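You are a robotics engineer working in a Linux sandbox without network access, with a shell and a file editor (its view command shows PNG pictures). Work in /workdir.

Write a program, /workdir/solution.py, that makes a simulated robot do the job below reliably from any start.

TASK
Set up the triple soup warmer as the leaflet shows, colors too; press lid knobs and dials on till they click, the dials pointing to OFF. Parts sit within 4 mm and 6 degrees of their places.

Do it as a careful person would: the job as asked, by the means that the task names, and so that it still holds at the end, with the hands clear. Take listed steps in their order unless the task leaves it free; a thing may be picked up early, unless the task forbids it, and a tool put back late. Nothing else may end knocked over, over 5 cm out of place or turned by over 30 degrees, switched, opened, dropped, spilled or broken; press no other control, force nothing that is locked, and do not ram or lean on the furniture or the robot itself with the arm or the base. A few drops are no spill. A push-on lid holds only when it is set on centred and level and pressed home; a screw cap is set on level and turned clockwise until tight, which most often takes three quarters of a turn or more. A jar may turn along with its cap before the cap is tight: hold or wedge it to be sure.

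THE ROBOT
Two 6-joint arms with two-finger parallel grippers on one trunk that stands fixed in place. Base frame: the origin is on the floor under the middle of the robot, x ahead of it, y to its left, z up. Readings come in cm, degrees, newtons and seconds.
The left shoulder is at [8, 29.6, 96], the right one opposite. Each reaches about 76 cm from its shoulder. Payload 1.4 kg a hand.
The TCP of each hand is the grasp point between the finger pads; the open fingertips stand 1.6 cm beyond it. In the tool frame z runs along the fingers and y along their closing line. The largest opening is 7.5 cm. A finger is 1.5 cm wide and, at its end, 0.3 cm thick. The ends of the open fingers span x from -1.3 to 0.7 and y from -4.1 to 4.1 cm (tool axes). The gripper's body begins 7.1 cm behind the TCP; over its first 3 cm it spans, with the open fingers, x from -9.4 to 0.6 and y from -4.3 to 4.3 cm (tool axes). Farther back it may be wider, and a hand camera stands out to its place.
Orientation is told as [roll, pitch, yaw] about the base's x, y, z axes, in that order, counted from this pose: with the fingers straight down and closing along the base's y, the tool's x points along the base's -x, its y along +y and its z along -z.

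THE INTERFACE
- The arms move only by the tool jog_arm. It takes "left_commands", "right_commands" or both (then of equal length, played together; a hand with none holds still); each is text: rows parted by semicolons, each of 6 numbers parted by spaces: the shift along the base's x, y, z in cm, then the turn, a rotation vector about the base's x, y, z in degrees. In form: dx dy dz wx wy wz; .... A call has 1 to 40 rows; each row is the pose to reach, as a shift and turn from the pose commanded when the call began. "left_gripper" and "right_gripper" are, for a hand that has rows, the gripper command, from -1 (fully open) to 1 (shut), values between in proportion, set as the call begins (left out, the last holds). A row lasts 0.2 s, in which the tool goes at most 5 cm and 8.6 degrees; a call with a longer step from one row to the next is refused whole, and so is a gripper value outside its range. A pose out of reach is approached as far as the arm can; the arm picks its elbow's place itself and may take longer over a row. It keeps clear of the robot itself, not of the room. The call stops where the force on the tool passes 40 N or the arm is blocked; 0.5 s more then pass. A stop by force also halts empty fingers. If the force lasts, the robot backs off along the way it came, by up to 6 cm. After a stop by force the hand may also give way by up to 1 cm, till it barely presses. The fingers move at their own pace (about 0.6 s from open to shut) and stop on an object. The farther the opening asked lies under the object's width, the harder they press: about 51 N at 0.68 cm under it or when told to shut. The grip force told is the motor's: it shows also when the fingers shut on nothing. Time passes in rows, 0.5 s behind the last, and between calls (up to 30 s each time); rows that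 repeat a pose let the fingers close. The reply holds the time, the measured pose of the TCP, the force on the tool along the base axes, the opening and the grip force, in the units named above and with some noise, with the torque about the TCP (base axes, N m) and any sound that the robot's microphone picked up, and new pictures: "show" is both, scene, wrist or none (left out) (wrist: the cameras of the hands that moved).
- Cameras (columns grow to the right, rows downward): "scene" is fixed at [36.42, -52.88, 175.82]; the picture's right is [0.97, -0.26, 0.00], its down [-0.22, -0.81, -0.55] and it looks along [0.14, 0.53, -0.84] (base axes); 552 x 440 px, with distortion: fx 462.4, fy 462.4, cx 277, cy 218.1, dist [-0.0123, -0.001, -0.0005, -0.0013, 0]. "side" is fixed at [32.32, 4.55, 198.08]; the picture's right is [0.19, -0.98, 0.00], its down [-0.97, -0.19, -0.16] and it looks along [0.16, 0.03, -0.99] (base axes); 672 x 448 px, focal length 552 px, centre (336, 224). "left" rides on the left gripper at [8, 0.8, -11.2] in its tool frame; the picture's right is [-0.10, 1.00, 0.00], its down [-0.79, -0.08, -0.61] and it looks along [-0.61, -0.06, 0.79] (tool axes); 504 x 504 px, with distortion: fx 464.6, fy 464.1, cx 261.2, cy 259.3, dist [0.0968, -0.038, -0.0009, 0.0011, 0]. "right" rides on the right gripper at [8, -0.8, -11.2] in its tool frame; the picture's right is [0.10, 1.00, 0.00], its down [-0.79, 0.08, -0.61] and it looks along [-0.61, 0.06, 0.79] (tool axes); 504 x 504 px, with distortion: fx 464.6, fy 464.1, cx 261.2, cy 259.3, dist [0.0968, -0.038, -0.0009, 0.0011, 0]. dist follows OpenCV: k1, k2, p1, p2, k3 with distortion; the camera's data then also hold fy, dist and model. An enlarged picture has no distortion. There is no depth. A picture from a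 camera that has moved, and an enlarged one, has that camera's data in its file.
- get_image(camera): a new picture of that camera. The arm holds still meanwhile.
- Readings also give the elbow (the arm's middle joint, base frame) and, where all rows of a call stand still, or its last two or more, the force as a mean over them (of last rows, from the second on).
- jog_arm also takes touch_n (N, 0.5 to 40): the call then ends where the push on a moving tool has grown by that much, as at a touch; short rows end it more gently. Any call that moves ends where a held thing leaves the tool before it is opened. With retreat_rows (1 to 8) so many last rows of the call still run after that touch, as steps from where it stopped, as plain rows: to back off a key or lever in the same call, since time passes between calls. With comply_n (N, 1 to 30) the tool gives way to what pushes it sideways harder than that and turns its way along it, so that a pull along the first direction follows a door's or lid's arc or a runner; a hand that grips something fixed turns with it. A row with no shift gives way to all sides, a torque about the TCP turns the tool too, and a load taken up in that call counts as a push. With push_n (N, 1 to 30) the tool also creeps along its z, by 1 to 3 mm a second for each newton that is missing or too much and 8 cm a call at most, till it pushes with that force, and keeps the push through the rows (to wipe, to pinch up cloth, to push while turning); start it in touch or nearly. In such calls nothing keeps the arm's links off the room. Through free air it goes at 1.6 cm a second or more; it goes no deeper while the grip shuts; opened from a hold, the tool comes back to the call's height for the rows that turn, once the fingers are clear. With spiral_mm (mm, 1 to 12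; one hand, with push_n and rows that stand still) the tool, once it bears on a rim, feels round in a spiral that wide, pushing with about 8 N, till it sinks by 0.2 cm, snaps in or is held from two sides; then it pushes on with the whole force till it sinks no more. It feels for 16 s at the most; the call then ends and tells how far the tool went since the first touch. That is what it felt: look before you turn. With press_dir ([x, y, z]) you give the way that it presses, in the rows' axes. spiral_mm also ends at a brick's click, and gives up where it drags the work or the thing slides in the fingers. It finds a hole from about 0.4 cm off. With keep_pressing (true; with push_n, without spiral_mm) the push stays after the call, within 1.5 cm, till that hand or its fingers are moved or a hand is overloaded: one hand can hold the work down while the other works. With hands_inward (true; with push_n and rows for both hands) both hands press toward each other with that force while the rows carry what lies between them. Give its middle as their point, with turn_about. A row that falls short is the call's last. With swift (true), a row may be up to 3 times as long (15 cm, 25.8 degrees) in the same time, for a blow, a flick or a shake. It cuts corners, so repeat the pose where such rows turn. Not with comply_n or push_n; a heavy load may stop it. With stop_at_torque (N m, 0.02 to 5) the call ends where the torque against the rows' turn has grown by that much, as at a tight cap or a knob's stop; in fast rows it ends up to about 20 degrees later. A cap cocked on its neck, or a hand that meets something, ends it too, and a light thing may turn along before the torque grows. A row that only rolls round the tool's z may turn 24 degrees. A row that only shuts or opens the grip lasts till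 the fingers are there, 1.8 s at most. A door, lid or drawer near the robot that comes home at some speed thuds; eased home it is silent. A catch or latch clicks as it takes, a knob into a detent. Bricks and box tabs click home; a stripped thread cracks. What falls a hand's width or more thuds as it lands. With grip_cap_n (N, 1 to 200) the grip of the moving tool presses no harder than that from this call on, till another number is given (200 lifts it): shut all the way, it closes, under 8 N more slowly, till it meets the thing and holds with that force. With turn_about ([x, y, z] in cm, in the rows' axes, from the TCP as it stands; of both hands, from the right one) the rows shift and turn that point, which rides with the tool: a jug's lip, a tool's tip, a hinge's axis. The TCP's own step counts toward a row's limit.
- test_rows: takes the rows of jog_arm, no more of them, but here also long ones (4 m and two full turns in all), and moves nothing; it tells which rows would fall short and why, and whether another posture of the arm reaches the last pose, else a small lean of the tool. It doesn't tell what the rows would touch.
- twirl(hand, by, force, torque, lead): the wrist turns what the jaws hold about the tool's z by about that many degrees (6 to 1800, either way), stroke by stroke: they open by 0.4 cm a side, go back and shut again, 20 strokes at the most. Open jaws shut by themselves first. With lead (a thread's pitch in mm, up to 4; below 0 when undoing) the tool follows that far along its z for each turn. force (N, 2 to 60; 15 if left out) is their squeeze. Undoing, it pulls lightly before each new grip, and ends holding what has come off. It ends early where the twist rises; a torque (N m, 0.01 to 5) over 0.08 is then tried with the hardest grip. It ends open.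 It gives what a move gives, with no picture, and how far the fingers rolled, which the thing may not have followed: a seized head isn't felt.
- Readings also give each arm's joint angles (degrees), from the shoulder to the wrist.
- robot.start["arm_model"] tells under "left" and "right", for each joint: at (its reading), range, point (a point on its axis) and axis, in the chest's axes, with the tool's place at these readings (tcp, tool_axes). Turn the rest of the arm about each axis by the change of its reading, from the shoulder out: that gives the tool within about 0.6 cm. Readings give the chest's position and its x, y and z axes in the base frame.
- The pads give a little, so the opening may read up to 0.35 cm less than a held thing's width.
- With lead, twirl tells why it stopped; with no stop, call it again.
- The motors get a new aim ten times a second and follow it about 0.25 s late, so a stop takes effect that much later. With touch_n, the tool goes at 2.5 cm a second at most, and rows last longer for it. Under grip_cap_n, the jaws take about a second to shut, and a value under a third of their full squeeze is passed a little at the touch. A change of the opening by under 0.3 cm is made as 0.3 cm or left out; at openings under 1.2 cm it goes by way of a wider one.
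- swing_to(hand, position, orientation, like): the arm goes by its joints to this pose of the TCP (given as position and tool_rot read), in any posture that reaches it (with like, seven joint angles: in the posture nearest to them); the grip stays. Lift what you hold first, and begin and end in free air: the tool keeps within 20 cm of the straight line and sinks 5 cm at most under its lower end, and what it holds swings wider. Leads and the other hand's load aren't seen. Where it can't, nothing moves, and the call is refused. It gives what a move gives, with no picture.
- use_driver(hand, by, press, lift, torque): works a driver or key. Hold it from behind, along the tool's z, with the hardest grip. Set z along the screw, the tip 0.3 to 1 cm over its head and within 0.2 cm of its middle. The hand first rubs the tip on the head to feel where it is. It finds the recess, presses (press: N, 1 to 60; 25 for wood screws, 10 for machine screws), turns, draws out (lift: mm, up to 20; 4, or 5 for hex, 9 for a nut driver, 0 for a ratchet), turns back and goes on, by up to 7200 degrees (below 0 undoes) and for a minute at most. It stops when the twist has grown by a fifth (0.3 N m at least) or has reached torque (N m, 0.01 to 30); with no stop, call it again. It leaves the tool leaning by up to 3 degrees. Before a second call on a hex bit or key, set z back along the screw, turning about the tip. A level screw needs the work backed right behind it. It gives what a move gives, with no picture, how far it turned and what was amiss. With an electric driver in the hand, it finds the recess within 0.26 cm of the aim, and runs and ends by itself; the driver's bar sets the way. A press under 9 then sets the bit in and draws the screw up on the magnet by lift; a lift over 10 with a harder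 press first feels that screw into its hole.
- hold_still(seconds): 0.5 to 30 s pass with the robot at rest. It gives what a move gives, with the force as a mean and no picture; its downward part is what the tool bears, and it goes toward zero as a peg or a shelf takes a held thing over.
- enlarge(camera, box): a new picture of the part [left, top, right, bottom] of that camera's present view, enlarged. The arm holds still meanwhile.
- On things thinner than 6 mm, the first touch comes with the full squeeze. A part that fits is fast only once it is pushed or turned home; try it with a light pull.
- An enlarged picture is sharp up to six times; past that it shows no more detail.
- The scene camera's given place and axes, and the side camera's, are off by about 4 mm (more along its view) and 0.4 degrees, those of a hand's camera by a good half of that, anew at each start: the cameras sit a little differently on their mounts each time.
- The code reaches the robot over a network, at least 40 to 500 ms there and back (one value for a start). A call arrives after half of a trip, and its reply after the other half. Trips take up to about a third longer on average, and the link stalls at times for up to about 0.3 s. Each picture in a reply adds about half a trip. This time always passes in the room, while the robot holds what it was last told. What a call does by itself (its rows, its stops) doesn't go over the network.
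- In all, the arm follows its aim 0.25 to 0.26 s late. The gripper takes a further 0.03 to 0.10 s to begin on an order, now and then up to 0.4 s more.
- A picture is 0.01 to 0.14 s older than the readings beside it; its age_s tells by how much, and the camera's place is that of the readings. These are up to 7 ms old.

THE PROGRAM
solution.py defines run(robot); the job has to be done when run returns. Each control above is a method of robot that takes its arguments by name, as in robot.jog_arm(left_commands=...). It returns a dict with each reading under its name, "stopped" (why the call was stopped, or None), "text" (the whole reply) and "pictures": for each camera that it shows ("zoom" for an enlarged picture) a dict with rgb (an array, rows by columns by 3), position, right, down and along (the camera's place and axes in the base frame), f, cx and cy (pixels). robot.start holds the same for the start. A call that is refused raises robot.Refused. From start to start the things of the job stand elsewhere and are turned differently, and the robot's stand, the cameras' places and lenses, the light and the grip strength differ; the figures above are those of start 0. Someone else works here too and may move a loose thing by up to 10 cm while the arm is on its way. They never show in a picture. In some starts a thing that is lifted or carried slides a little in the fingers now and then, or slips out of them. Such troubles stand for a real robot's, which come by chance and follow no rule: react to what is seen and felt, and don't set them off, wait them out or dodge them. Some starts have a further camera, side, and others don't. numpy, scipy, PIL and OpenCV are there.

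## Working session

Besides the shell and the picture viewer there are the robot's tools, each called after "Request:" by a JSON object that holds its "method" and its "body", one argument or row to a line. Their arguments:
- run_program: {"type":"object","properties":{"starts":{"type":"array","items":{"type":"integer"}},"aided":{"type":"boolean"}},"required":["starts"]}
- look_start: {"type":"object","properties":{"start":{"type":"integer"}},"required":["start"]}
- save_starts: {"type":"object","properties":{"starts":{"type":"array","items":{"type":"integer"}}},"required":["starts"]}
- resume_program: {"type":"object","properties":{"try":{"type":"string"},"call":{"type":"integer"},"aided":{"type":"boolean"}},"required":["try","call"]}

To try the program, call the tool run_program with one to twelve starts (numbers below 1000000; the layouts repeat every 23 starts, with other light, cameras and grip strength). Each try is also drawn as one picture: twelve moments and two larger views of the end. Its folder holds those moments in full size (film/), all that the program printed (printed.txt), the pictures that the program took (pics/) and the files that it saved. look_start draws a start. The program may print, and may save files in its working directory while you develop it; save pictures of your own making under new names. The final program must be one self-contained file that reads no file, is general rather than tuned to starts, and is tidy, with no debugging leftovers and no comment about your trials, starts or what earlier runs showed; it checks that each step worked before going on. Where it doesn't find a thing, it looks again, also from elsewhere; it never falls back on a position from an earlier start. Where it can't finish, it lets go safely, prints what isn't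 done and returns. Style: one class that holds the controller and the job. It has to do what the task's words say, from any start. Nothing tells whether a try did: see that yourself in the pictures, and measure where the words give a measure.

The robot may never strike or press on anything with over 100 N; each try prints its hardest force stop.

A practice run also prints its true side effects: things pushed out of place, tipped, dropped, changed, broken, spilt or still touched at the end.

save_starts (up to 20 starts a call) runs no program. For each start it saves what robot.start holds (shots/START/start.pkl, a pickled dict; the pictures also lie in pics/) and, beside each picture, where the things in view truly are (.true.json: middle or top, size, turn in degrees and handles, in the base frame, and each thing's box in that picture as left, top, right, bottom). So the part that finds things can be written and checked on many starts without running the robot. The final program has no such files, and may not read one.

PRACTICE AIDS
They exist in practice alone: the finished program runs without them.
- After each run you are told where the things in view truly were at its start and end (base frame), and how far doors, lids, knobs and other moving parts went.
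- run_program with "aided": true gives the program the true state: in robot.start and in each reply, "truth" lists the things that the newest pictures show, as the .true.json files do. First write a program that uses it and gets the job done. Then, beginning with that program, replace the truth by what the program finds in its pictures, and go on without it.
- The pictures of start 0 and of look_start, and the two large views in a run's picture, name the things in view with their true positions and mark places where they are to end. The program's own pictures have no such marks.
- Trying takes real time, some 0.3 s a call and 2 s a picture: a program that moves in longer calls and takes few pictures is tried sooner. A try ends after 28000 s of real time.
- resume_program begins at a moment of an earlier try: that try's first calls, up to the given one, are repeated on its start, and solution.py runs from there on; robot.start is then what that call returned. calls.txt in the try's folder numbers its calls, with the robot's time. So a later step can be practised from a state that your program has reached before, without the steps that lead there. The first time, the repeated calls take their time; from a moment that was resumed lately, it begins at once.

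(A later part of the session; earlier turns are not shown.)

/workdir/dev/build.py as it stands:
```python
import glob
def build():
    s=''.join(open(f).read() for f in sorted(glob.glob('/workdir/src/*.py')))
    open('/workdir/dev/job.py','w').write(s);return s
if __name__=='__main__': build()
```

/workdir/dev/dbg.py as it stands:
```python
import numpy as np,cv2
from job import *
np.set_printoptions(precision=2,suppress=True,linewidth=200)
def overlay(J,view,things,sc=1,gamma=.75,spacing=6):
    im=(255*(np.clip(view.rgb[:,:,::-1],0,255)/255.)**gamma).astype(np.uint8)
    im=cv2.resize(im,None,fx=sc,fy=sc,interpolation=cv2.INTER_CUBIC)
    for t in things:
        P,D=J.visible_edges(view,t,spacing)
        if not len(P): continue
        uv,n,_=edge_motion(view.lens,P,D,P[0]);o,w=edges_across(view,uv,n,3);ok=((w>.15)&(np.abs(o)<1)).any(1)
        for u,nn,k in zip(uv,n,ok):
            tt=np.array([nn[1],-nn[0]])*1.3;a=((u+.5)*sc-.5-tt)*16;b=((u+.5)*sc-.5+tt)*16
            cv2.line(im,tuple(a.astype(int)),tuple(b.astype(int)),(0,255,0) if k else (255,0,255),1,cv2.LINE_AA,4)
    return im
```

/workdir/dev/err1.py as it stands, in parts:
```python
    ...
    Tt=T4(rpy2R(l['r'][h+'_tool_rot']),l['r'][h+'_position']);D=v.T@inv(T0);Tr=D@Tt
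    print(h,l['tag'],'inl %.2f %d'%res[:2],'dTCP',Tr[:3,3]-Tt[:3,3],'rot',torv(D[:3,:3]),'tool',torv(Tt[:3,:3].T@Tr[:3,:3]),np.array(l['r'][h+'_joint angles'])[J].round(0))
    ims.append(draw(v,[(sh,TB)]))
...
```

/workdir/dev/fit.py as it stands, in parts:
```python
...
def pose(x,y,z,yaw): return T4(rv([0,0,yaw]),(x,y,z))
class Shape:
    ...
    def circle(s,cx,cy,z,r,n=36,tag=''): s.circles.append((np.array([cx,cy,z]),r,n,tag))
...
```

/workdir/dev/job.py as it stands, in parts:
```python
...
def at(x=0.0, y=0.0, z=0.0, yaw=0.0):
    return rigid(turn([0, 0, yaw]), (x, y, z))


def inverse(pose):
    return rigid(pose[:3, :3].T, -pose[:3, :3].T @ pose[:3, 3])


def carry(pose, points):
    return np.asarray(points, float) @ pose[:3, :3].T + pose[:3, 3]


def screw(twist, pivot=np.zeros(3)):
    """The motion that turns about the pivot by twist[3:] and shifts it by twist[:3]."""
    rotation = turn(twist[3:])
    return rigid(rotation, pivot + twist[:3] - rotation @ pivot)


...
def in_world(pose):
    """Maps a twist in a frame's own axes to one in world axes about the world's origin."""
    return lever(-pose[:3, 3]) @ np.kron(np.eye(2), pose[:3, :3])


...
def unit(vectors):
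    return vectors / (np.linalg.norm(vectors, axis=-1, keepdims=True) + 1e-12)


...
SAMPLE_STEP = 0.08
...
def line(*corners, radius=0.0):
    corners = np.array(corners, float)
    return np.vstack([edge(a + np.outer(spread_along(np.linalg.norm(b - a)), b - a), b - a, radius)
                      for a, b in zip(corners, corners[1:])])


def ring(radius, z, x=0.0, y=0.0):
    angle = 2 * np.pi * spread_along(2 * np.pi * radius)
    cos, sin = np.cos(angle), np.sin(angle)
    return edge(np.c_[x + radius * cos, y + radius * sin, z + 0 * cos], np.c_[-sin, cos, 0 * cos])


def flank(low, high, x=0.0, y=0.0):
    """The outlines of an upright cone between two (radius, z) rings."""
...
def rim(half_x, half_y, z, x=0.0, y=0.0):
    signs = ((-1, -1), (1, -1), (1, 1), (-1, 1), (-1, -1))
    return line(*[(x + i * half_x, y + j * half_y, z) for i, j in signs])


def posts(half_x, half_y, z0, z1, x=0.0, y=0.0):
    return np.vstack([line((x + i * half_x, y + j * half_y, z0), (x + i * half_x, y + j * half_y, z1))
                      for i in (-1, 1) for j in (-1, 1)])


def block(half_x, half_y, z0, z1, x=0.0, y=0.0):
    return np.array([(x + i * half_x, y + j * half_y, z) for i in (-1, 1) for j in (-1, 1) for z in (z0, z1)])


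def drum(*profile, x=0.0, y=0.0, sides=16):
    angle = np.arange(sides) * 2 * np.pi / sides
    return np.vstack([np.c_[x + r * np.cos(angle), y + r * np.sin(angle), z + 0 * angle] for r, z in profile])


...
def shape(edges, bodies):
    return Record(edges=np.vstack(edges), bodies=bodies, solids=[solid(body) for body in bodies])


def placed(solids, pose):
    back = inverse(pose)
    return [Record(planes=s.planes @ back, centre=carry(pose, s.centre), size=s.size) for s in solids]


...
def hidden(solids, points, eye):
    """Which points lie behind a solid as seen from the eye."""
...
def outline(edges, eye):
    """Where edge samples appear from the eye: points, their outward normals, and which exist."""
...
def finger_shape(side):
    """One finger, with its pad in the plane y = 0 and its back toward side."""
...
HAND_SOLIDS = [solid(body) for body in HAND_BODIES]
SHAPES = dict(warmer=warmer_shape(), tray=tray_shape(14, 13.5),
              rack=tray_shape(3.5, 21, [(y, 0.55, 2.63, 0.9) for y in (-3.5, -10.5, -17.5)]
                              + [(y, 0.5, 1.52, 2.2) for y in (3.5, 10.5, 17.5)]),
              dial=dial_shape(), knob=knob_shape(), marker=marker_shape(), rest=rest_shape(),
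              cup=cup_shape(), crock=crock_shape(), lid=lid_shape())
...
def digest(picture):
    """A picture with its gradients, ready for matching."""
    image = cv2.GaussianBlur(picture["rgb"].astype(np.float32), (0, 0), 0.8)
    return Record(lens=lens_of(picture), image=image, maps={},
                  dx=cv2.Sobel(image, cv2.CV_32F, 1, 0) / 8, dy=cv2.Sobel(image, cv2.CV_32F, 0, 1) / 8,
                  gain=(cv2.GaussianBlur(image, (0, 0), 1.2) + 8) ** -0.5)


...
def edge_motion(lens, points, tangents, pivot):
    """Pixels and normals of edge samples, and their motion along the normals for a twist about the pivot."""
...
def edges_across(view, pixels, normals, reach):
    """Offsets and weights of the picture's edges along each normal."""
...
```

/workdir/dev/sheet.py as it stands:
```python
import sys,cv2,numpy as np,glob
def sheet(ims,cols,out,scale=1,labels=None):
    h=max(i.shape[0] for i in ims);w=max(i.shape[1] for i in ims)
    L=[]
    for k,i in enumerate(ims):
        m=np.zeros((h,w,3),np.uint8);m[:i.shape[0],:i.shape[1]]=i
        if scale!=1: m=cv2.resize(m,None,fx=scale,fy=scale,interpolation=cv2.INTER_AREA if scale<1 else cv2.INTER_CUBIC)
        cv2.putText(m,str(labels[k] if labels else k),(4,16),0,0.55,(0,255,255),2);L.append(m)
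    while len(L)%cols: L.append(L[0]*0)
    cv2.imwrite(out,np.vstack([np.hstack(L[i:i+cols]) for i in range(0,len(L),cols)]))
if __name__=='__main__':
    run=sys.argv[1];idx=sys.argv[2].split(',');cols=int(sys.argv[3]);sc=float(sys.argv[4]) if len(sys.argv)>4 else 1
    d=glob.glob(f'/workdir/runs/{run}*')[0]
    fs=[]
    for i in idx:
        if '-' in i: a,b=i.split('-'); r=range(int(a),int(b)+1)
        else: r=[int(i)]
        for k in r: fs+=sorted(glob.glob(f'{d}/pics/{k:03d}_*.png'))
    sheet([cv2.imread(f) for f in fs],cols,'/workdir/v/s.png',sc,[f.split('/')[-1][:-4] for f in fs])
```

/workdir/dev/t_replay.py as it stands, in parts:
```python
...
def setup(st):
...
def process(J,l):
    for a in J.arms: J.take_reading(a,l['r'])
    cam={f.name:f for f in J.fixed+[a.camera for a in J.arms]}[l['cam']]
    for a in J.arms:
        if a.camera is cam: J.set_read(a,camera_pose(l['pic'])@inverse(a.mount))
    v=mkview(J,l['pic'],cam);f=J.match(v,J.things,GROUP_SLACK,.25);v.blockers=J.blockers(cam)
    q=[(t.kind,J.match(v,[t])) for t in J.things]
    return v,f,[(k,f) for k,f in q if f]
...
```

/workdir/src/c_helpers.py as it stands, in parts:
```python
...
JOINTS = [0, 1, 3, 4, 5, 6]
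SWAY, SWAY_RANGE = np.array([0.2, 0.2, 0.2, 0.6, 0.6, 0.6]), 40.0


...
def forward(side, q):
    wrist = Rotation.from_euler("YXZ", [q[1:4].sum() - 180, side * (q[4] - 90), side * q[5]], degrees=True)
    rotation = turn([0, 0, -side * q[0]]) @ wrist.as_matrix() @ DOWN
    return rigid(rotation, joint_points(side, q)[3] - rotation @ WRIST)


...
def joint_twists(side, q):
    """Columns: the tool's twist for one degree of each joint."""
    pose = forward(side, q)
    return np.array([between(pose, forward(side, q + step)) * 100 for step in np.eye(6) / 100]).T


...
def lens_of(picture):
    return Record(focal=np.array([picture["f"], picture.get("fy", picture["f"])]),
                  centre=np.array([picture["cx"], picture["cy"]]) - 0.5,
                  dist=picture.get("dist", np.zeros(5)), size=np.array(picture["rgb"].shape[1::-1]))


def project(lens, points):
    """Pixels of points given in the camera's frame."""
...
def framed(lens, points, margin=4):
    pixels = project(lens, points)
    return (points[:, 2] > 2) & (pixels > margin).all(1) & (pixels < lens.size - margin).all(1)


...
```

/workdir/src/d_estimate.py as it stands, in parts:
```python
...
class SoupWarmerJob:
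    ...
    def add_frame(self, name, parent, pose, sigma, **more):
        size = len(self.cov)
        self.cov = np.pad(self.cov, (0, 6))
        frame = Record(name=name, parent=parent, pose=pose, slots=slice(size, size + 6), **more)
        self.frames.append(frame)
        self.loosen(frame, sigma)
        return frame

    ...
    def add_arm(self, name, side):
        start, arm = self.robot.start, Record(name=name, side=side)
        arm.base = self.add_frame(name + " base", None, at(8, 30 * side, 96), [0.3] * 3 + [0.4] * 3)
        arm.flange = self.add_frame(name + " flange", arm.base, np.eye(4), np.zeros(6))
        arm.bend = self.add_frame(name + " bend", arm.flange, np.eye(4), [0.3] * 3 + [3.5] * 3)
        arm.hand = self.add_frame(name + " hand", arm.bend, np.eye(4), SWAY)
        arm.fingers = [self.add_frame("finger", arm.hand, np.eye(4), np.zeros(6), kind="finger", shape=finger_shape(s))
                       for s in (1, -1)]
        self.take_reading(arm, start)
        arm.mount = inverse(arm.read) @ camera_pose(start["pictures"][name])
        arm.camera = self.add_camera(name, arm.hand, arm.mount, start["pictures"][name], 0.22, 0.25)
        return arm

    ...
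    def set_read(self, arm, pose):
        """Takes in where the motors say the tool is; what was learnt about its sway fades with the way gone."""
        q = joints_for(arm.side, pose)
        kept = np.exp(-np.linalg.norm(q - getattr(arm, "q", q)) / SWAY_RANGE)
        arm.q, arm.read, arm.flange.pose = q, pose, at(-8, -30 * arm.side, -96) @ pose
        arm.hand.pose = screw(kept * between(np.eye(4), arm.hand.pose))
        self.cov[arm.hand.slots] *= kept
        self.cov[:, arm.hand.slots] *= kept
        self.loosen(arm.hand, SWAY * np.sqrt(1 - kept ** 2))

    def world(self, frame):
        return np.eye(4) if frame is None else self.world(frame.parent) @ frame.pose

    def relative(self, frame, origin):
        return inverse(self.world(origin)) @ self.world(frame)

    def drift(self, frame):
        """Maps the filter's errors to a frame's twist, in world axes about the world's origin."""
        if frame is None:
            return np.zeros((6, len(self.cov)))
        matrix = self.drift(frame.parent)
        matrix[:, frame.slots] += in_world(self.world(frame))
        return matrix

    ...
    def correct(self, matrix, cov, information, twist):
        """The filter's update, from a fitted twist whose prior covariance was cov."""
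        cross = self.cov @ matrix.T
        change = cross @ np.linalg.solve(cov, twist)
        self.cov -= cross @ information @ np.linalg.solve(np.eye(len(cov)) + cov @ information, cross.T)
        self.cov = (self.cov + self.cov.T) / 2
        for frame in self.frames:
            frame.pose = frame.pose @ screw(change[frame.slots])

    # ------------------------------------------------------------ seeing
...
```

```bash
cd /workdir && python3 - <<'E'
s=open('src/d_estimate.py').read()
s=s.replace('''slots=slice(size, size + 6), **more)''','''slots=slice(size, size + 6),
                       basis=np.eye(6), learnt=np.zeros(6), **more)''')
s=s.replace('''        start, arm = self.robot.start, Record(name=name, side=side)
        arm.base = self.add_frame(name + " base", None, at(8, 30 * side, 96), [0.3] * 3 + [0.4] * 3)
        arm.flange = self.add_frame(name + " flange", arm.base, np.eye(4), np.zeros(6))
        arm.bend = self.add_frame(name + " bend", arm.flange, np.eye(4), [0.3] * 3 + [3.5] * 3)
''','''        start, arm = self.robot.start, Record(name=name, side=side, slack=np.zeros(6))
        arm.base = self.add_frame(name + " base", None, at(8, 30 * side, 96), [0.4] * 3 + [0.2, 0.5, 0.2])
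        arm.flange = self.add_frame(name + " joints", arm.base, np.eye(4), [0.5, 1.0, 1.0, 2.0, 1.5, 3.5])
        arm.bend = self.add_frame(name + " bend", arm.flange, np.eye(4), [0.25] * 3 + [0.5] * 3)
''')
s=s.replace('''        kept = np.exp(-np.linalg.norm(q - getattr(arm, "q", q)) / SWAY_RANGE)
        arm.q, arm.read, arm.flange.pose = q, pose, at(-8, -30 * arm.side, -96) @ pose
''','''        way = q - getattr(arm, "q", q)
        arm.q, arm.read, arm.slack = q, pose, np.clip(arm.slack - way, -BACKLASH, BACKLASH)
        true = q + arm.slack + arm.flange.learnt
        arm.flange.pose = at(-8, -30 * arm.side, -96) @ forward(arm.side, true)
        arm.flange.basis = np.kron(np.eye(2), arm.flange.pose[:3, :3].T) @ joint_twists(arm.side, true)
        kept = np.exp(-np.linalg.norm(way) / SWAY_RANGE)
''')
s=s.replace('''+= in_world(self.world(frame))
''','''+= in_world(self.world(frame)) @ frame.basis
''')
s=s.replace('''            frame.pose = frame.pose @ screw(change[frame.slots])
''','''            frame.learnt = frame.learnt + change[frame.slots]
            frame.pose = frame.pose @ screw(frame.basis @ change[frame.slots])
''')
open('src/d_estimate.py','w').write(s)
s=open('src/c_helpers.py').read()
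s=s.replace('''SWAY, SWAY_RANGE = np.array([0.2, 0.2, 0.2, 0.6, 0.6, 0.6]), 40.0
''','''BACKLASH = np.array([0.1, 0.03, 0.0, 0.0, 0.12, 0.05])
SWAY, SWAY_RANGE = np.array([0.13, 0.13, 0.13, 0.3, 0.4, 0.25]), 40.0
''')
open('src/c_helpers.py','w').write(s)
E
cat > dev/t_collect.py <<'E'
from t_replay import *
allv=[]
for st,run in((1,'007_start1'),(14,'007_start14'),(0,'004_start0'),(15,'005_start15'),(0,'005_start0'),(14,'005_start14')):
    J=setup(st);L=pickle.load(open(f'/workdir/runs/{run}/log.pkl','rb'))
    for l in L:
        if l['tag']=='hand': continue
        a=J.arms[l['cam']=='right'];before=J.world(a.hand)
        v,f,q=process(J,l)
        allv.append(dict(st=st,run=run,cam=l['cam'],tag=l['tag'],pic=l['pic'],eye=J.relative(v.camera,J.things[0]),hand=J.relative(a.hand,J.things[0]),mount=a.mount,gap=a.gap,q=f.quality if f else 0,
          things=[(t.name,t.kind,J.relative(t,J.things[0])) for t in J.things]))
    print(run,[round(a['q'],1) for a in allv if a['run']==run],[a.flange.learnt for a in J.arms])
pickle.dump(allv,open('/workdir/dev/views.pkl','wb'))
E
cd dev && python3 t_collect.py && cat > t_crop.py <<'E'
import sys,pickle
from dbg import *
from sheet import sheet
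V=pickle.load(open('/workdir/dev/views.pkl','rb'));kind,z,half=sys.argv[1],float(sys.argv[2]),float(sys.argv[3]);C=[]
for v in V:
    if v['q']<.3: continue
    lens=lens_of(v['pic'])
    for n,k,T in v['things']:
        if k!=kind: continue
        S=inverse(v['eye'])@T;c=carry(S,[[0,0,z]]);s=lens.focal[0]/c[0,2]
        if framed(lens,c,half*s*.7)[0]: C.append((s,v,S,lens,c))
C.sort(key=lambda c:-c[0]);ims=[]
for s,v,S,lens,c in C[:int(sys.argv[4])*12:int(sys.argv[4])]:
    u=project(lens,c)[0];m=230/half/s;M=np.array([[m,0,230-m*u[0]],[0,m,230-m*u[1]]])
    im=cv2.warpAffine((255*(v['pic']['rgb'][:,:,::-1]/255.)**.7).astype(np.uint8),M,(460,460),flags=cv2.INTER_CUBIC)
    P,_,f=outline(SHAPES[kind].edges,inverse(S)[:3,3]);k=(f>0)&~hidden(SHAPES[kind].solids,P,inverse(S)[:3,3])&(SHAPES[kind].edges[:,9]<.3)
    for p in project(lens,carry(S,P[k]))*m+M[:,2]: cv2.circle(im,(int(p[0]+.5),int(p[1]+.5)),0,(0,255,0))
    ims.append(im)
sheet(ims,4,'/workdir/v/s.png')
E
python3 t_crop.py rest 5 4.6 3
```

```text
007_start1 [np.float64(0.6), np.float64(0.7), np.float64(0.9), np.float64(0.8), np.float64(0.7), np.float64(0.7), np.float64(0.9), np.float64(0.8), np.float64(0.7), np.float64(0.7), np.float64(0.6), np.float64(0.9), np.float64(0.8), np.float64(0.7), np.float64(0.4), np.float64(0.8), np.float64(0.3), np.float64(0.8), np.float64(0.4), np.float64(0.5), np.float64(0.9), np.float64(0.8), np.float64(0.7), np.float64(0.8), np.float64(0.7), np.float64(0.9), np.float64(0.9), np.float64(0.9), np.float64(0.9), np.float64(0.9), np.float64(0.9), np.float64(0.9), np.float64(0.4), np.float64(0.7), np.float64(0.7), np.float64(0.8), np.float64(0.8), np.float64(0.7), np.float64(0.8), np.float64(0.8), np.float64(0.8), np.float64(0.6), np.float64(0.9), np.float64(0.8), np.float64(0.8),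 np.float64(0.8), np.float64(0.9), np.float64(0.8), np.float64(0.7), np.float64(0.1), np.float64(0.9), np.float64(0.9), np.float64(0.9), np.float64(0.9), np.float64(0.9), np.float64(0.9)] [array([ 0.44,  0.63, -0.23, -1.25,  1.43,  2.  ]), array([ 0.12,  0.79,  0.29,  2.48,  0.79, -0.67])]
007_start14 [np.float64(0.7), np.float64(0.7), np.float64(0.9), np.float64(0.9), np.float64(0.8), np.float64(0.7), np.float64(0.9), np.float64(0.8), np.float64(0.8), np.float64(0.6), np.float64(0.7), np.float64(0.8), np.float64(0.7), np.float64(0.5), np.float64(0.8), np.float64(0.8), np.float64(0.5), np.float64(0.7), np.float64(0.5), np.float64(0.6), np.float64(0.6), np.float64(0.4), np.float64(0.4), np.float64(0.4), np.float64(0.7), np.float64(0.8), np.float64(0.9), np.float64(0.9), np.float64(0.9), np.float64(0.9), np.float64(0.9), np.float64(0.9), np.float64(0.5), np.float64(0.9), np.float64(0.8), np.float64(0.9), np.float64(0.7), np.float64(0.8), np.float64(0.8), np.float64(0.8), np.float64(0.8), np.float64(0.8), np.float64(0.8), np.float64(0.6), np.float64(0.8), np.float64(0.8), np.float64(0.7), np.float64(0.6), np.float64(0.8), np.float64(0.6), np.float64(0.9), np.float64(0.9), np.float64(0.9), np.float64(0.9), np.float64(0.9), np.float64(0.9)] [array([0.15, 0.34, 0.09, 1.28, 1.2 , 2.9 ]), array([ 0.06,  0.52,  0.47, -0.05, -0.29, -2.1 ])]
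004_start0 [np.float64(0.4), np.float64(0.3), np.float64(0.7), np.float64(0.7), np.float64(0.9), np.float64(0.9), np.float64(0.5), np.float64(0.5), np.float64(0.4), np.float64(0.6), np.float64(0.6), np.float64(0.7), np.float64(0.5), np.float64(0.8), np.float64(0.7), np.float64(0.7), np.float64(0.8), np.float64(0.8), np.float64(0.1), np.float64(0.8)] [array([0.05, 0.53, 0.27, 0.16, 0.02, 5.76]), array([ 0.2 ,  0.65, -0.59,  3.74,  0.96, -1.08])]
005_start15 [np.float64(0.6), np.float64(0.6), np.float64(0.9), np.float64(0.9), np.float64(0.8), np.float64(0.8), np.float64(0.3), np.float64(0.7), np.float64(0.8), np.float64(0.8), np.float64(0.9), np.float64(0.7), np.float64(0.7), np.float64(0.9), np.float64(0.8), np.float64(0.9), np.float64(0.9), np.float64(0.2), np.float64(0.6), np.float64(0.8), np.float64(0.8), np.float64(0.8)] [array([0., 0., 0., 0., 0., 0.]), array([0., 0., 0., 0., 0., 0.])]
005_start0 [np.float64(0.7), np.float64(0.7), np.float64(1.0), np.float64(0.9), np.float64(0.9), np.float64(0.9), np.float64(0.4), np.float64(0.5), np.float64(0.8), np.float64(0.7), np.float64(0.9), np.float64(0.8), np.float64(0.7), np.float64(0.9), np.float64(0.8), np.float64(0.9), np.float64(0.9), np.float64(0.4), np.float64(0.6), np.float64(0.8), np.float64(0.8), np.float64(0.9)] [array([0., 0., 0., 0., 0., 0.]), array([0., 0., 0., 0., 0., 0.])]
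005_start14 [np.float64(0.7), np.float64(0.7), np.float64(0.9), np.float64(0.8), np.float64(0.9), np.float64(0.9), np.float64(0.5), np.float64(0.7), np.float64(0.8), np.float64(0.8), np.float64(0.8), np.float64(0.7), np.float64(0.7), np.float64(0.9), np.float64(0.9), np.float64(0.9), np.float64(0.8), np.float64(0.3), np.float64(0.6), np.float64(0.8), np.float64(0.7), np.float64(0.8)] [array([0., 0., 0., 0., 0., 0.]), array([0., 0., 0., 0., 0., 0.])]
```

View /workdir/v/s.png

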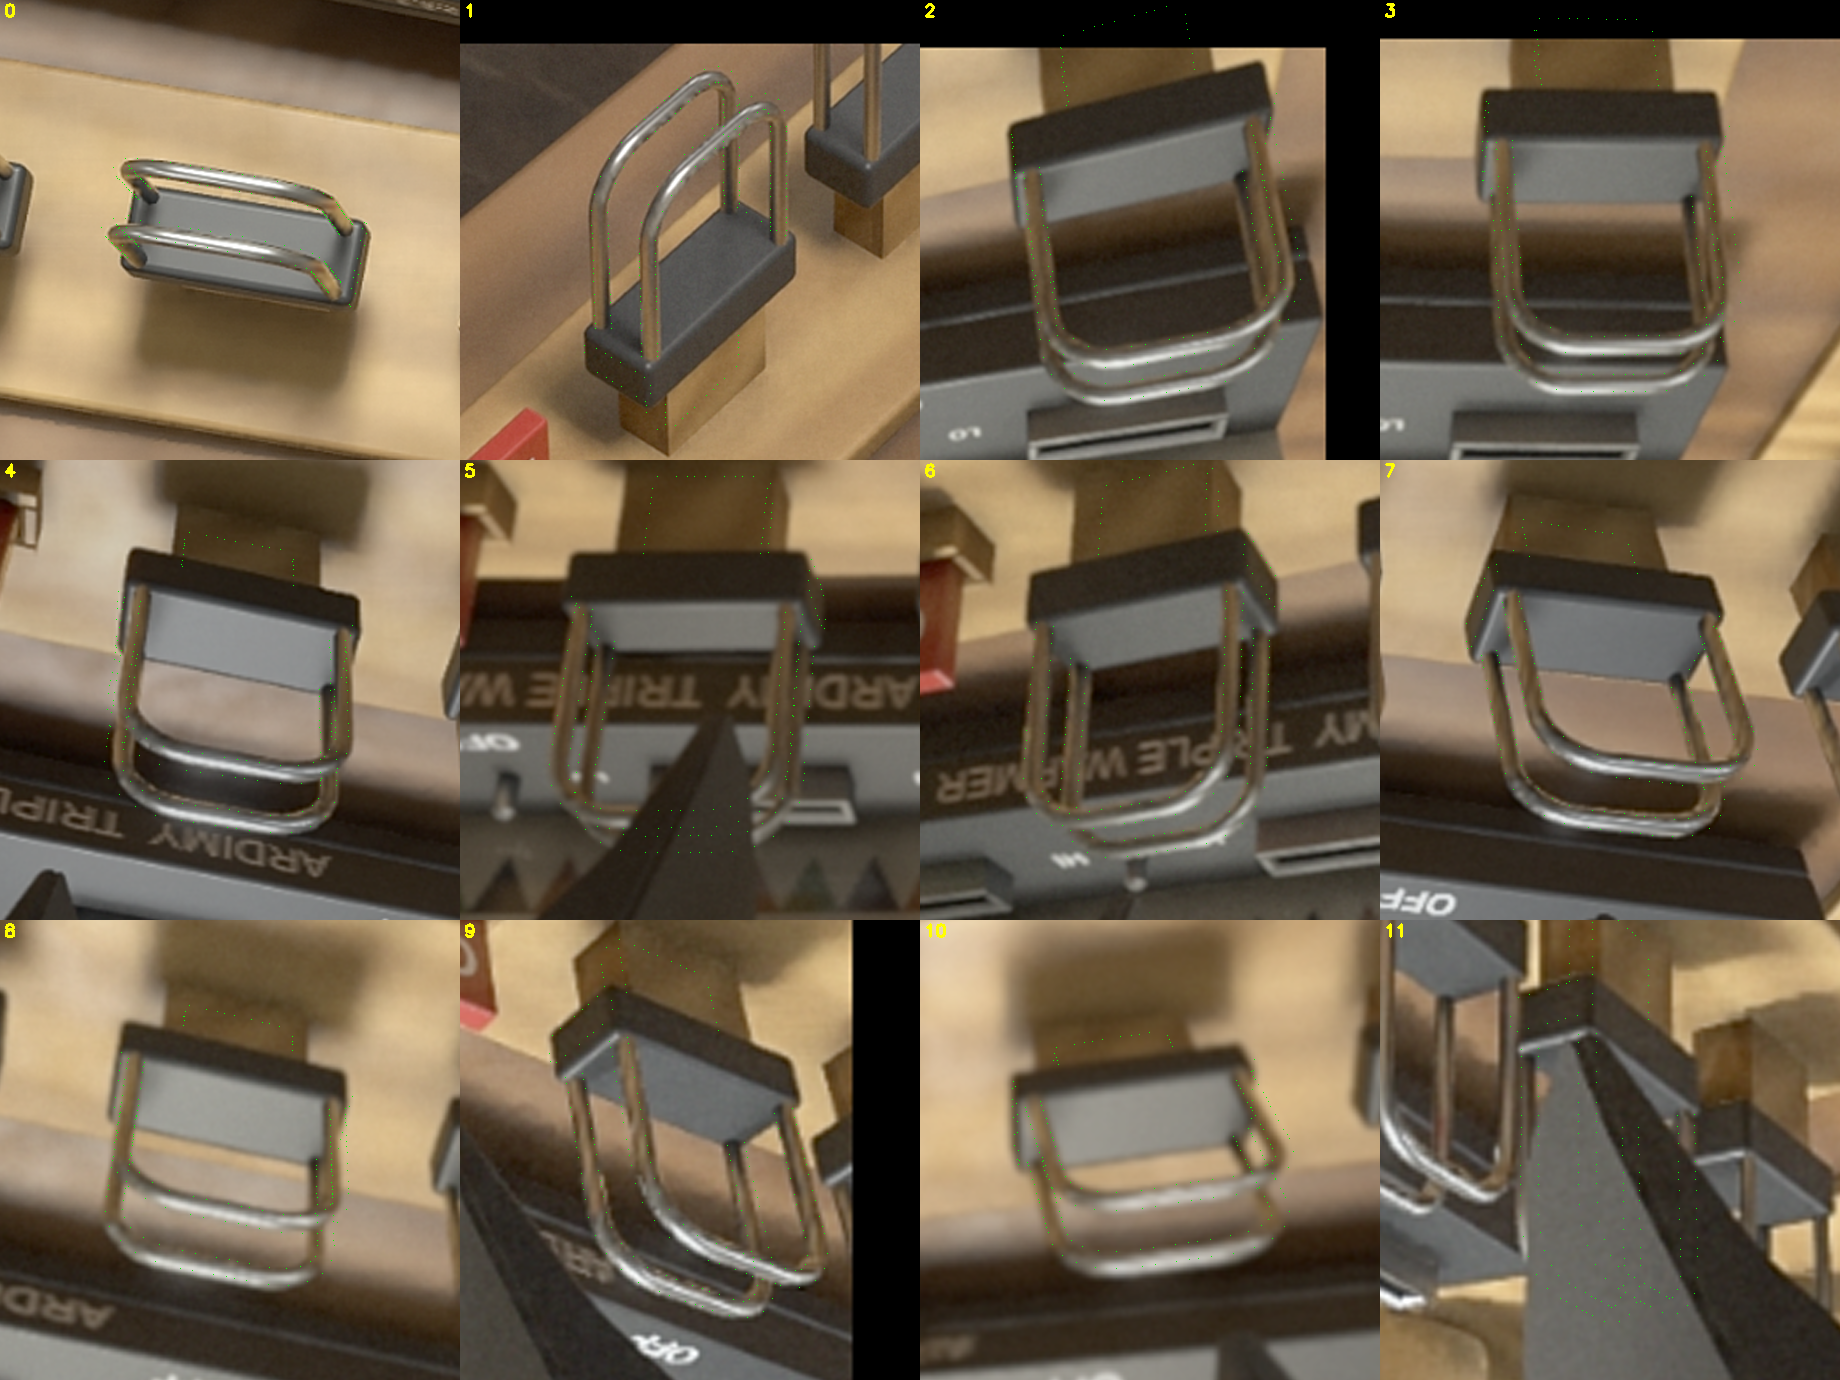

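```bash
cd /workdir && python3 -c "
import json
d=json.load(open('shots/0/pics/000_side.true.json'))
seen=set()
for t in (d['things'] if isinstance(d,dict) else d):
    if t['name'] not in seen: seen.add(t['name']);print({k:v for k,v in t.items() if k!='box'})
" | cut -c1-220; cat > dev/shapefit.py <<'E'
import sys,pickle,glob
from dbg import *
def fitshape(make,g,items,free=None,iters=6,sig=(.1,.1,.04,.4,.4,1.),gs=.15,minpx=12):
    """items: (view, S=thing in camera, occluders in thing frame, group)"""
    free=free or list(g);n=len(free);g0=dict(g);cov=np.diag(np.square(sig));pri=np.linalg.inv(cov);X={}
    for it in range(iters):
        sh=make(**g);alts=[make(**{**g,k:g[k]+1e-5}).edges for k in free];HH={};qs=[]
        for view,S0,occ,grp in items:
            x=X.get(grp,np.zeros(6));S=S0@screw(x);eye=inverse(S)[:3,3];P,N,f=outline(sh.edges,eye);L=carry(S,P)
            k=np.flatnonzero((sh.edges[:,9]<f*SAMPLE_STEP*view.lens.focal[0]/np.maximum(L[:,2],2)/2.5)&framed(view.lens,L))
            k=k[~hidden(sh.solids+occ,P[k],eye)]
            if len(k)<20: continue
            D=unit(sh.edges[k,3:6]-sh.edges[k,7:8]*N[k])@S[:3,:3].T
            uv,nn,M=edge_motion(view.lens,L[k],D,S[:3,3]);M=M@np.kron(np.eye(2),S[:3,:3])
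            G=np.array([((project(view.lens,carry(S,outline(a[k],eye)[0]))-uv)*nn).sum(1)*1e5 if len(a)==len(P) else 0*k for a in alts]).T
            o,w=edges_across(view,uv,nn,6);wd=[2.5,2,1.5,1.2,1][min(it,4)]*max(1,view.lens.focal[0]/S[2,3]/35)
            b=w*np.exp(-o**2/2/wd**2);b/=.15+b.sum(1,keepdims=True);A=np.c_[G,M];s=1/(.25+(.025*view.lens.focal[0]/S[2,3])**2)/5
            H,r=HH.setdefault(grp,[np.zeros((n+6,n+6)),np.zeros(n+6)]);H+=A.T@(A*b.sum(1)[:,None])*s;r+=A.T@(b*o).sum(1)*s
            qs.append(((w>.15)&(np.abs(o)<1)).any(1).mean())
        Hs=np.eye(n)/gs**2;rs=np.array([g0[k]-g[k] for k in free])/gs**2
        for grp,(H,r) in HH.items():
            H[n:,n:]+=pri;r[n:]-=pri@X.get(grp,np.zeros(6));C=H[:n,n:]@np.linalg.inv(H[n:,n:]);Hs+=H[:n,:n]-C@H[n:,:n];rs+=r[:n]-C@r[n:]
        d=np.linalg.solve(Hs,rs)*1.3
        for grp,(H,r) in HH.items(): X[grp]=X.get(grp,np.zeros(6))+np.linalg.solve(H[n:,n:],r[n:]-H[n:,:n]@d)
        for k,dd in zip(free,d): g[k]+=dd
        if it in(0,iters-1): print(' n',len(qs),'inl %.2f'%np.mean(qs),' '.join('%s=%.3f'%(k,g[k]) for k in free))
    print('   sd',np.sqrt(np.diag(np.linalg.inv(Hs))).round(3).tolist());return X
def items_for(V,kind,minpx=16,limit=45):
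    C=[]
    for i,v in enumerate(V):
        if v['q']<.3: continue
        lens=lens_of(v['pic'])
        for j,(n,k,T) in enumerate(v['things']):
            if k!=kind: continue
            S=inverse(v['eye'])@T;c=carry(S,[[0,0,2]]);s=lens.focal[0]/max(c[0,2],1)
            if framed(lens,c,10)[0] and s>minpx: C.append((s,i,j,S))
    C.sort(key=lambda c:-c[0]);out=[];cache={}
    for s,i,j,S in C[:limit]:
        v=V[i];B=inverse(v['things'][j][2])
        if i not in cache: cache[i]=digest(v['pic'])
        occ=[s for jj,(n,k,T) in enumerate(v['things']) if jj!=j for s in placed(SHAPES[k].solids,B@T)]
        if v['cam'] in('left','right'): occ+=placed(HAND_SOLIDS,B@v['hand'])+[s for sd in(1,-1) for s in placed(finger_shape(sd).solids,B@v['hand']@at(y=sd*v['gap']/2))]
        out.append((cache[i],S,occ,(i,j)))
    return out
E
cat > dev/t_shapes.py <<'E'
from shapefit import *
V=pickle.load(open('/workdir/dev/views.pkl','rb'))
def rest(x,r,y0,z0,y1,z1,y2,z2,y3,z3,z4,bx,by,b1,b0):
    half=[(y0,3.3),(y0,z0),(y1,z1),(y2,z2),(y3,z3),(0,z4)];loop=half+[(-y,z) for y,z in half[-2::-1]]
    e=[line(*[(s*x,y,z) for y,z in loop],radius=r) for s in(-1,1)]+[rim(bx,by,b1),rim(bx,by,b0),posts(bx,by,2.5,3.1)]
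    return shape(e,[block(bx,by,b0,b1)])
fitshape(rest,dict(x=.6,r=.16,y0=2.07,z0=6.6,y1=1.95,z1=7.2,y2=1.6,z2=7.7,y3=1.0,z3=7.95,z4=8.04,bx=.86,by=2.37,b1=3.17,b0=2.43),items_for(V,'rest'),iters=9)
fitshape(lambda hx,hy,h:shape([rim(hx,hy,h),posts(hx,hy,0,3.7)],[block(hx,hy,0,h)]),dict(hx=.29,hy=2.29,h=3.79),items_for(V,'marker'))
fitshape(lambda r1,h,r0,f0,f1,z0:shape([ring(r1,h),ring(r0,z0),flank((f0,.05),(f1,1.7))],[drum((r0,0),(r1,h))]),dict(r1=1.41,h=1.78,r0=1.48,f0=1.49,f1=1.43,z0=.02),items_for(V,'dial'))
fitshape(lambda r0,a,b,za,c,zc,d,zd:shape([ring(d,zd),ring(r0,0),flank((a,0),(b,za)),flank((b,za),(c,zc)),flank((c,zc),(d,2.12))],[drum((r0,0),(b,za)),drum((b,za),(c,zc),(d,zd),(.6,2.36))]),dict(r0=.88,a=.88,b=.93,za=.5,c=1.37,zc=1.27,d=1.4,zd=2.12),items_for(V,'knob'))
fitshape(lambda a,b,h,c,d:shape([ring(a,h),ring(b,h),ring(c,0),flank((d,0),(d,8))],[drum((d,0),(d,h))]),dict(a=2.03,b=1.87,h=8,c=2.02,d=2.03),items_for(V,'cup',12))
fitshape(lambda a,h,b,c,zc,d,zd,e,f:shape([ring(a,h),ring(b,h),ring(c,zc),ring(d,zd),flank((e,.5),(f,6.34))],[drum((4.63,0),(5,6.35),sides=24),drum((c,zc),(a,h),sides=24)]),dict(a=5.6,h=7.2,b=4.67,c=5.66,zc=6.36,d=4.63,zd=.1,e=4.72,f=5.02),items_for(V,'crock',12))
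fitshape(lambda a,za,zb,c,zc,d,z1,z0,p:shape([ring(a,za),ring(a,zb),ring(c,zc),ring(d,z1),ring(d,z0),flank((d,1.83),(d,2.82)),flank((p,2.82),(p,3.85))],[drum((a,zb),(a,za),sides=24),drum((d,z0),(d,z1))]),dict(a=5.2,za=.98,zb=.67,c=4.09,zc=1.08,d=.89,z1=2.82,z0=1.83,p=.35),items_for(V,'lid'))
def rack(hx,hy,z,mx,my,mz,rx,ry,rz,p0):
    e=[rim(hx,hy,z)];b=[block(hx,hy,0,z)]
    for y,a,c,h in[(y,mx,my,mz) for y in(-3.5,-10.5,-17.5)]+[(y,rx,ry,rz) for y in(3.5,10.5,17.5)]:
        e+=[rim(a,c,h,0,y),posts(a,c,p0,h,0,y),rim(a,c,p0,0,y)];b.append(block(a,c,p0,h,0,y))
    return shape(e,b)
fitshape(rack,dict(hx=3.46,hy=20.96,z=.76,mx=.55,my=2.63,mz=1.7,rx=.5,ry=1.52,rz=3.,p0=.8),items_for(V,'rack',12),sig=(.1,.1,.04,.1,.1,.3),iters=8)
E
cd dev && python3 t_shapes.py
```

```text
{'name': 'warmer base', 'centre': [64.3, 18.0, 77.6], 'size': [43.0, 24.0, 7.2], 'yaw': -90.0, 'tilt': 0, 'foot_top_z': [74.0, 81.2]}
{'name': 'small cream crock', 'centre': [63.9, 49.6, 78.4], 'size': [11.4, 11.4, 7.2], 'yaw': -88.0, 'tilt': 0, 'foot_top_z': [74.8, 82.0]}
{'name': 'small crock lid', 'centre': [63.7, -13.2, 76.8], 'size': [10.4, 10.4, 4.0], 'yaw': -90.0, 'tilt': 0, 'foot_top_z': [74.8, 78.8]}
{'name': 'lid rest', 'centre': [46.1, 35.9, 78.9], 'size': [4.8, 1.8, 8.2], 'yaw': -88.0, 'tilt': 0, 'foot_top_z': [74.8, 83.0]}
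{'name': 'potato soup marker', 'centre': [47.0, 0.9, 76.7], 'size': [4.6, 0.6, 3.8], 'yaw': -88.0, 'tilt': 0, 'foot_top_z': [74.8, 78.6]}
{'name': 'small red crock', 'centre': [49.1, 62.8, 78.4], 'size': [11.4, 11.4, 7.2], 'yaw': -88.0, 'tilt': 0, 'foot_top_z': [74.8, 82.0]}
{'name': 'chili soup marker', 'centre': [46.6, 14.9, 76.7], 'size': [4.6, 0.6, 3.8], 'yaw': -88.0, 'tilt': 0, 'foot_top_z': [74.8, 78.6]}
{'name': 'small green crock', 'centre': [63.5, 63.2, 78.4], 'size': [11.4, 11.4, 7.2], 'yaw': -88.0, 'tilt': 0, 'foot_top_z': [74.8, 82.0]}
{'name': 'pea soup marker', 'centre': [46.8, 7.9, 76.7], 'size': [4.6, 0.6, 3.8], 'yaw': -88.0, 'tilt': 0, 'foot_top_z': [74.8, 78.6]}
{'name': 'steel spoon cup', 'centre': [49.5, 49.3, 78.8], 'size': [4.1, 4.1, 8.0], 'yaw': -88.0, 'tilt': 0, 'foot_top_z': [74.8, 82.8]}
{'name': 'black lid knob', 'centre': [52.0, -9.0, 76.0], 'size': [2.9, 2.9, 2.4], 'yaw': -90.0, 'tilt': 0, 'foot_top_z': [74.8, 77.2]}
{'name': 'white heat dial', 'centre': [46.0, -9.0, 75.7], 'size': [3.1, 3.1, 1.8], 'yaw': -65.0, 'tilt': 0, 'foot_top_z': [74.8, 76.6]}
 n 32 inl 0.37 x=0.622 r=0.132 y0=2.056 z0=6.517 y1=1.943 z1=7.158 y2=1.611 z2=7.648 y3=1.015 z3=7.903 z4=7.967 bx=0.839 by=2.354 b1=3.414 b0=2.232
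 n 32 inl 0.74 x=0.654 r=0.173 y0=2.016 z0=6.635 y1=1.931 z1=7.185 y2=1.594 z2=7.659 y3=1.035 z3=7.935 z4=7.947 bx=0.835 by=2.366 b1=3.505 b0=2.248
   sd [0.001, 0.001, 0.003, 0.05, 0.01, 0.026, 0.018, 0.022, 0.024, 0.017, 0.017, 0.002, 0.003, 0.018, 0.019]
 n 44 inl 0.79 hx=0.275 hy=2.286 h=3.794
 n 44 inl 0.87 hx=0.271 hy=2.283 h=3.791
   sd [0.002, 0.004, 0.017]
 n 45 inl 0.67 r1=1.398 h=1.775 r0=1.500 f0=1.508 f1=1.430 z0=0.021
 n 45 inl 0.84 r1=1.371 h=1.824 r0=1.509 f0=1.502 f1=1.489 z0=0.057
   sd [0.002, 0.018, 0.002, 0.006, 0.006, 0.021]
 n 45 inl 0.86 r0=0.872 a=0.859 b=0.969 za=0.529 c=1.371 zc=1.297 d=1.410 zd=2.120
 n 45 inl 0.86 r0=0.902 a=0.864 b=0.956 za=0.521 c=1.381 zc=1.296 d=1.401 zd=2.115
   sd [0.007, 0.021, 0.026, 0.058, 0.007, 0.03, 0.002, 0.011]
 n 19 inl 0.77 a=1.934 b=1.909 h=8.006 c=1.992 d=2.012
 n 19 inl 0.93 a=1.873 b=1.873 h=7.985 c=2.020 d=2.036
   sd [0.003, 0.003, 0.014, 0.008, 0.003]
 n 38 inl 0.78 a=5.643 h=7.156 b=4.667 c=5.609 zc=6.340 d=4.629 zd=0.098 e=4.626 f=5.039
 n 38 inl 0.84 a=5.621 h=7.165 b=4.669 c=5.618 zc=6.326 d=4.677 zd=0.317 e=4.666 f=5.063
   sd [0.002, 0.014, 0.002, 0.004, 0.016, 0.005, 0.018, 0.008, 0.015]
 n 18 inl 0.86 a=5.203 za=0.974 zb=0.772 c=4.081 zc=1.079 d=0.893 z1=2.857 z0=1.855 p=0.368
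 n 18 inl 0.86 a=5.203 za=0.975 zb=0.747 c=4.088 zc=1.079 d=0.896 z1=2.833 z0=1.847 p=0.387
   sd [0.002, 0.018, 0.018, 0.002, 0.018, 0.002, 0.018, 0.019, 0.006]
 n 24 inl 0.39 hx=3.447 hy=20.949 z=0.720 mx=0.530 my=2.632 mz=1.869 rx=0.566 ry=1.520 rz=2.850 p0=0.804
 n 24 inl 0.72 hx=3.440 hy=20.934 z=0.732 mx=0.503 my=2.697 mz=1.913 rx=0.664 ry=1.520 rz=2.919 p0=0.811
   sd [0.002, 0.01, 0.014, 0.002, 0.004, 0.014, 0.003, 0.15, 0.015, 0.014]
```

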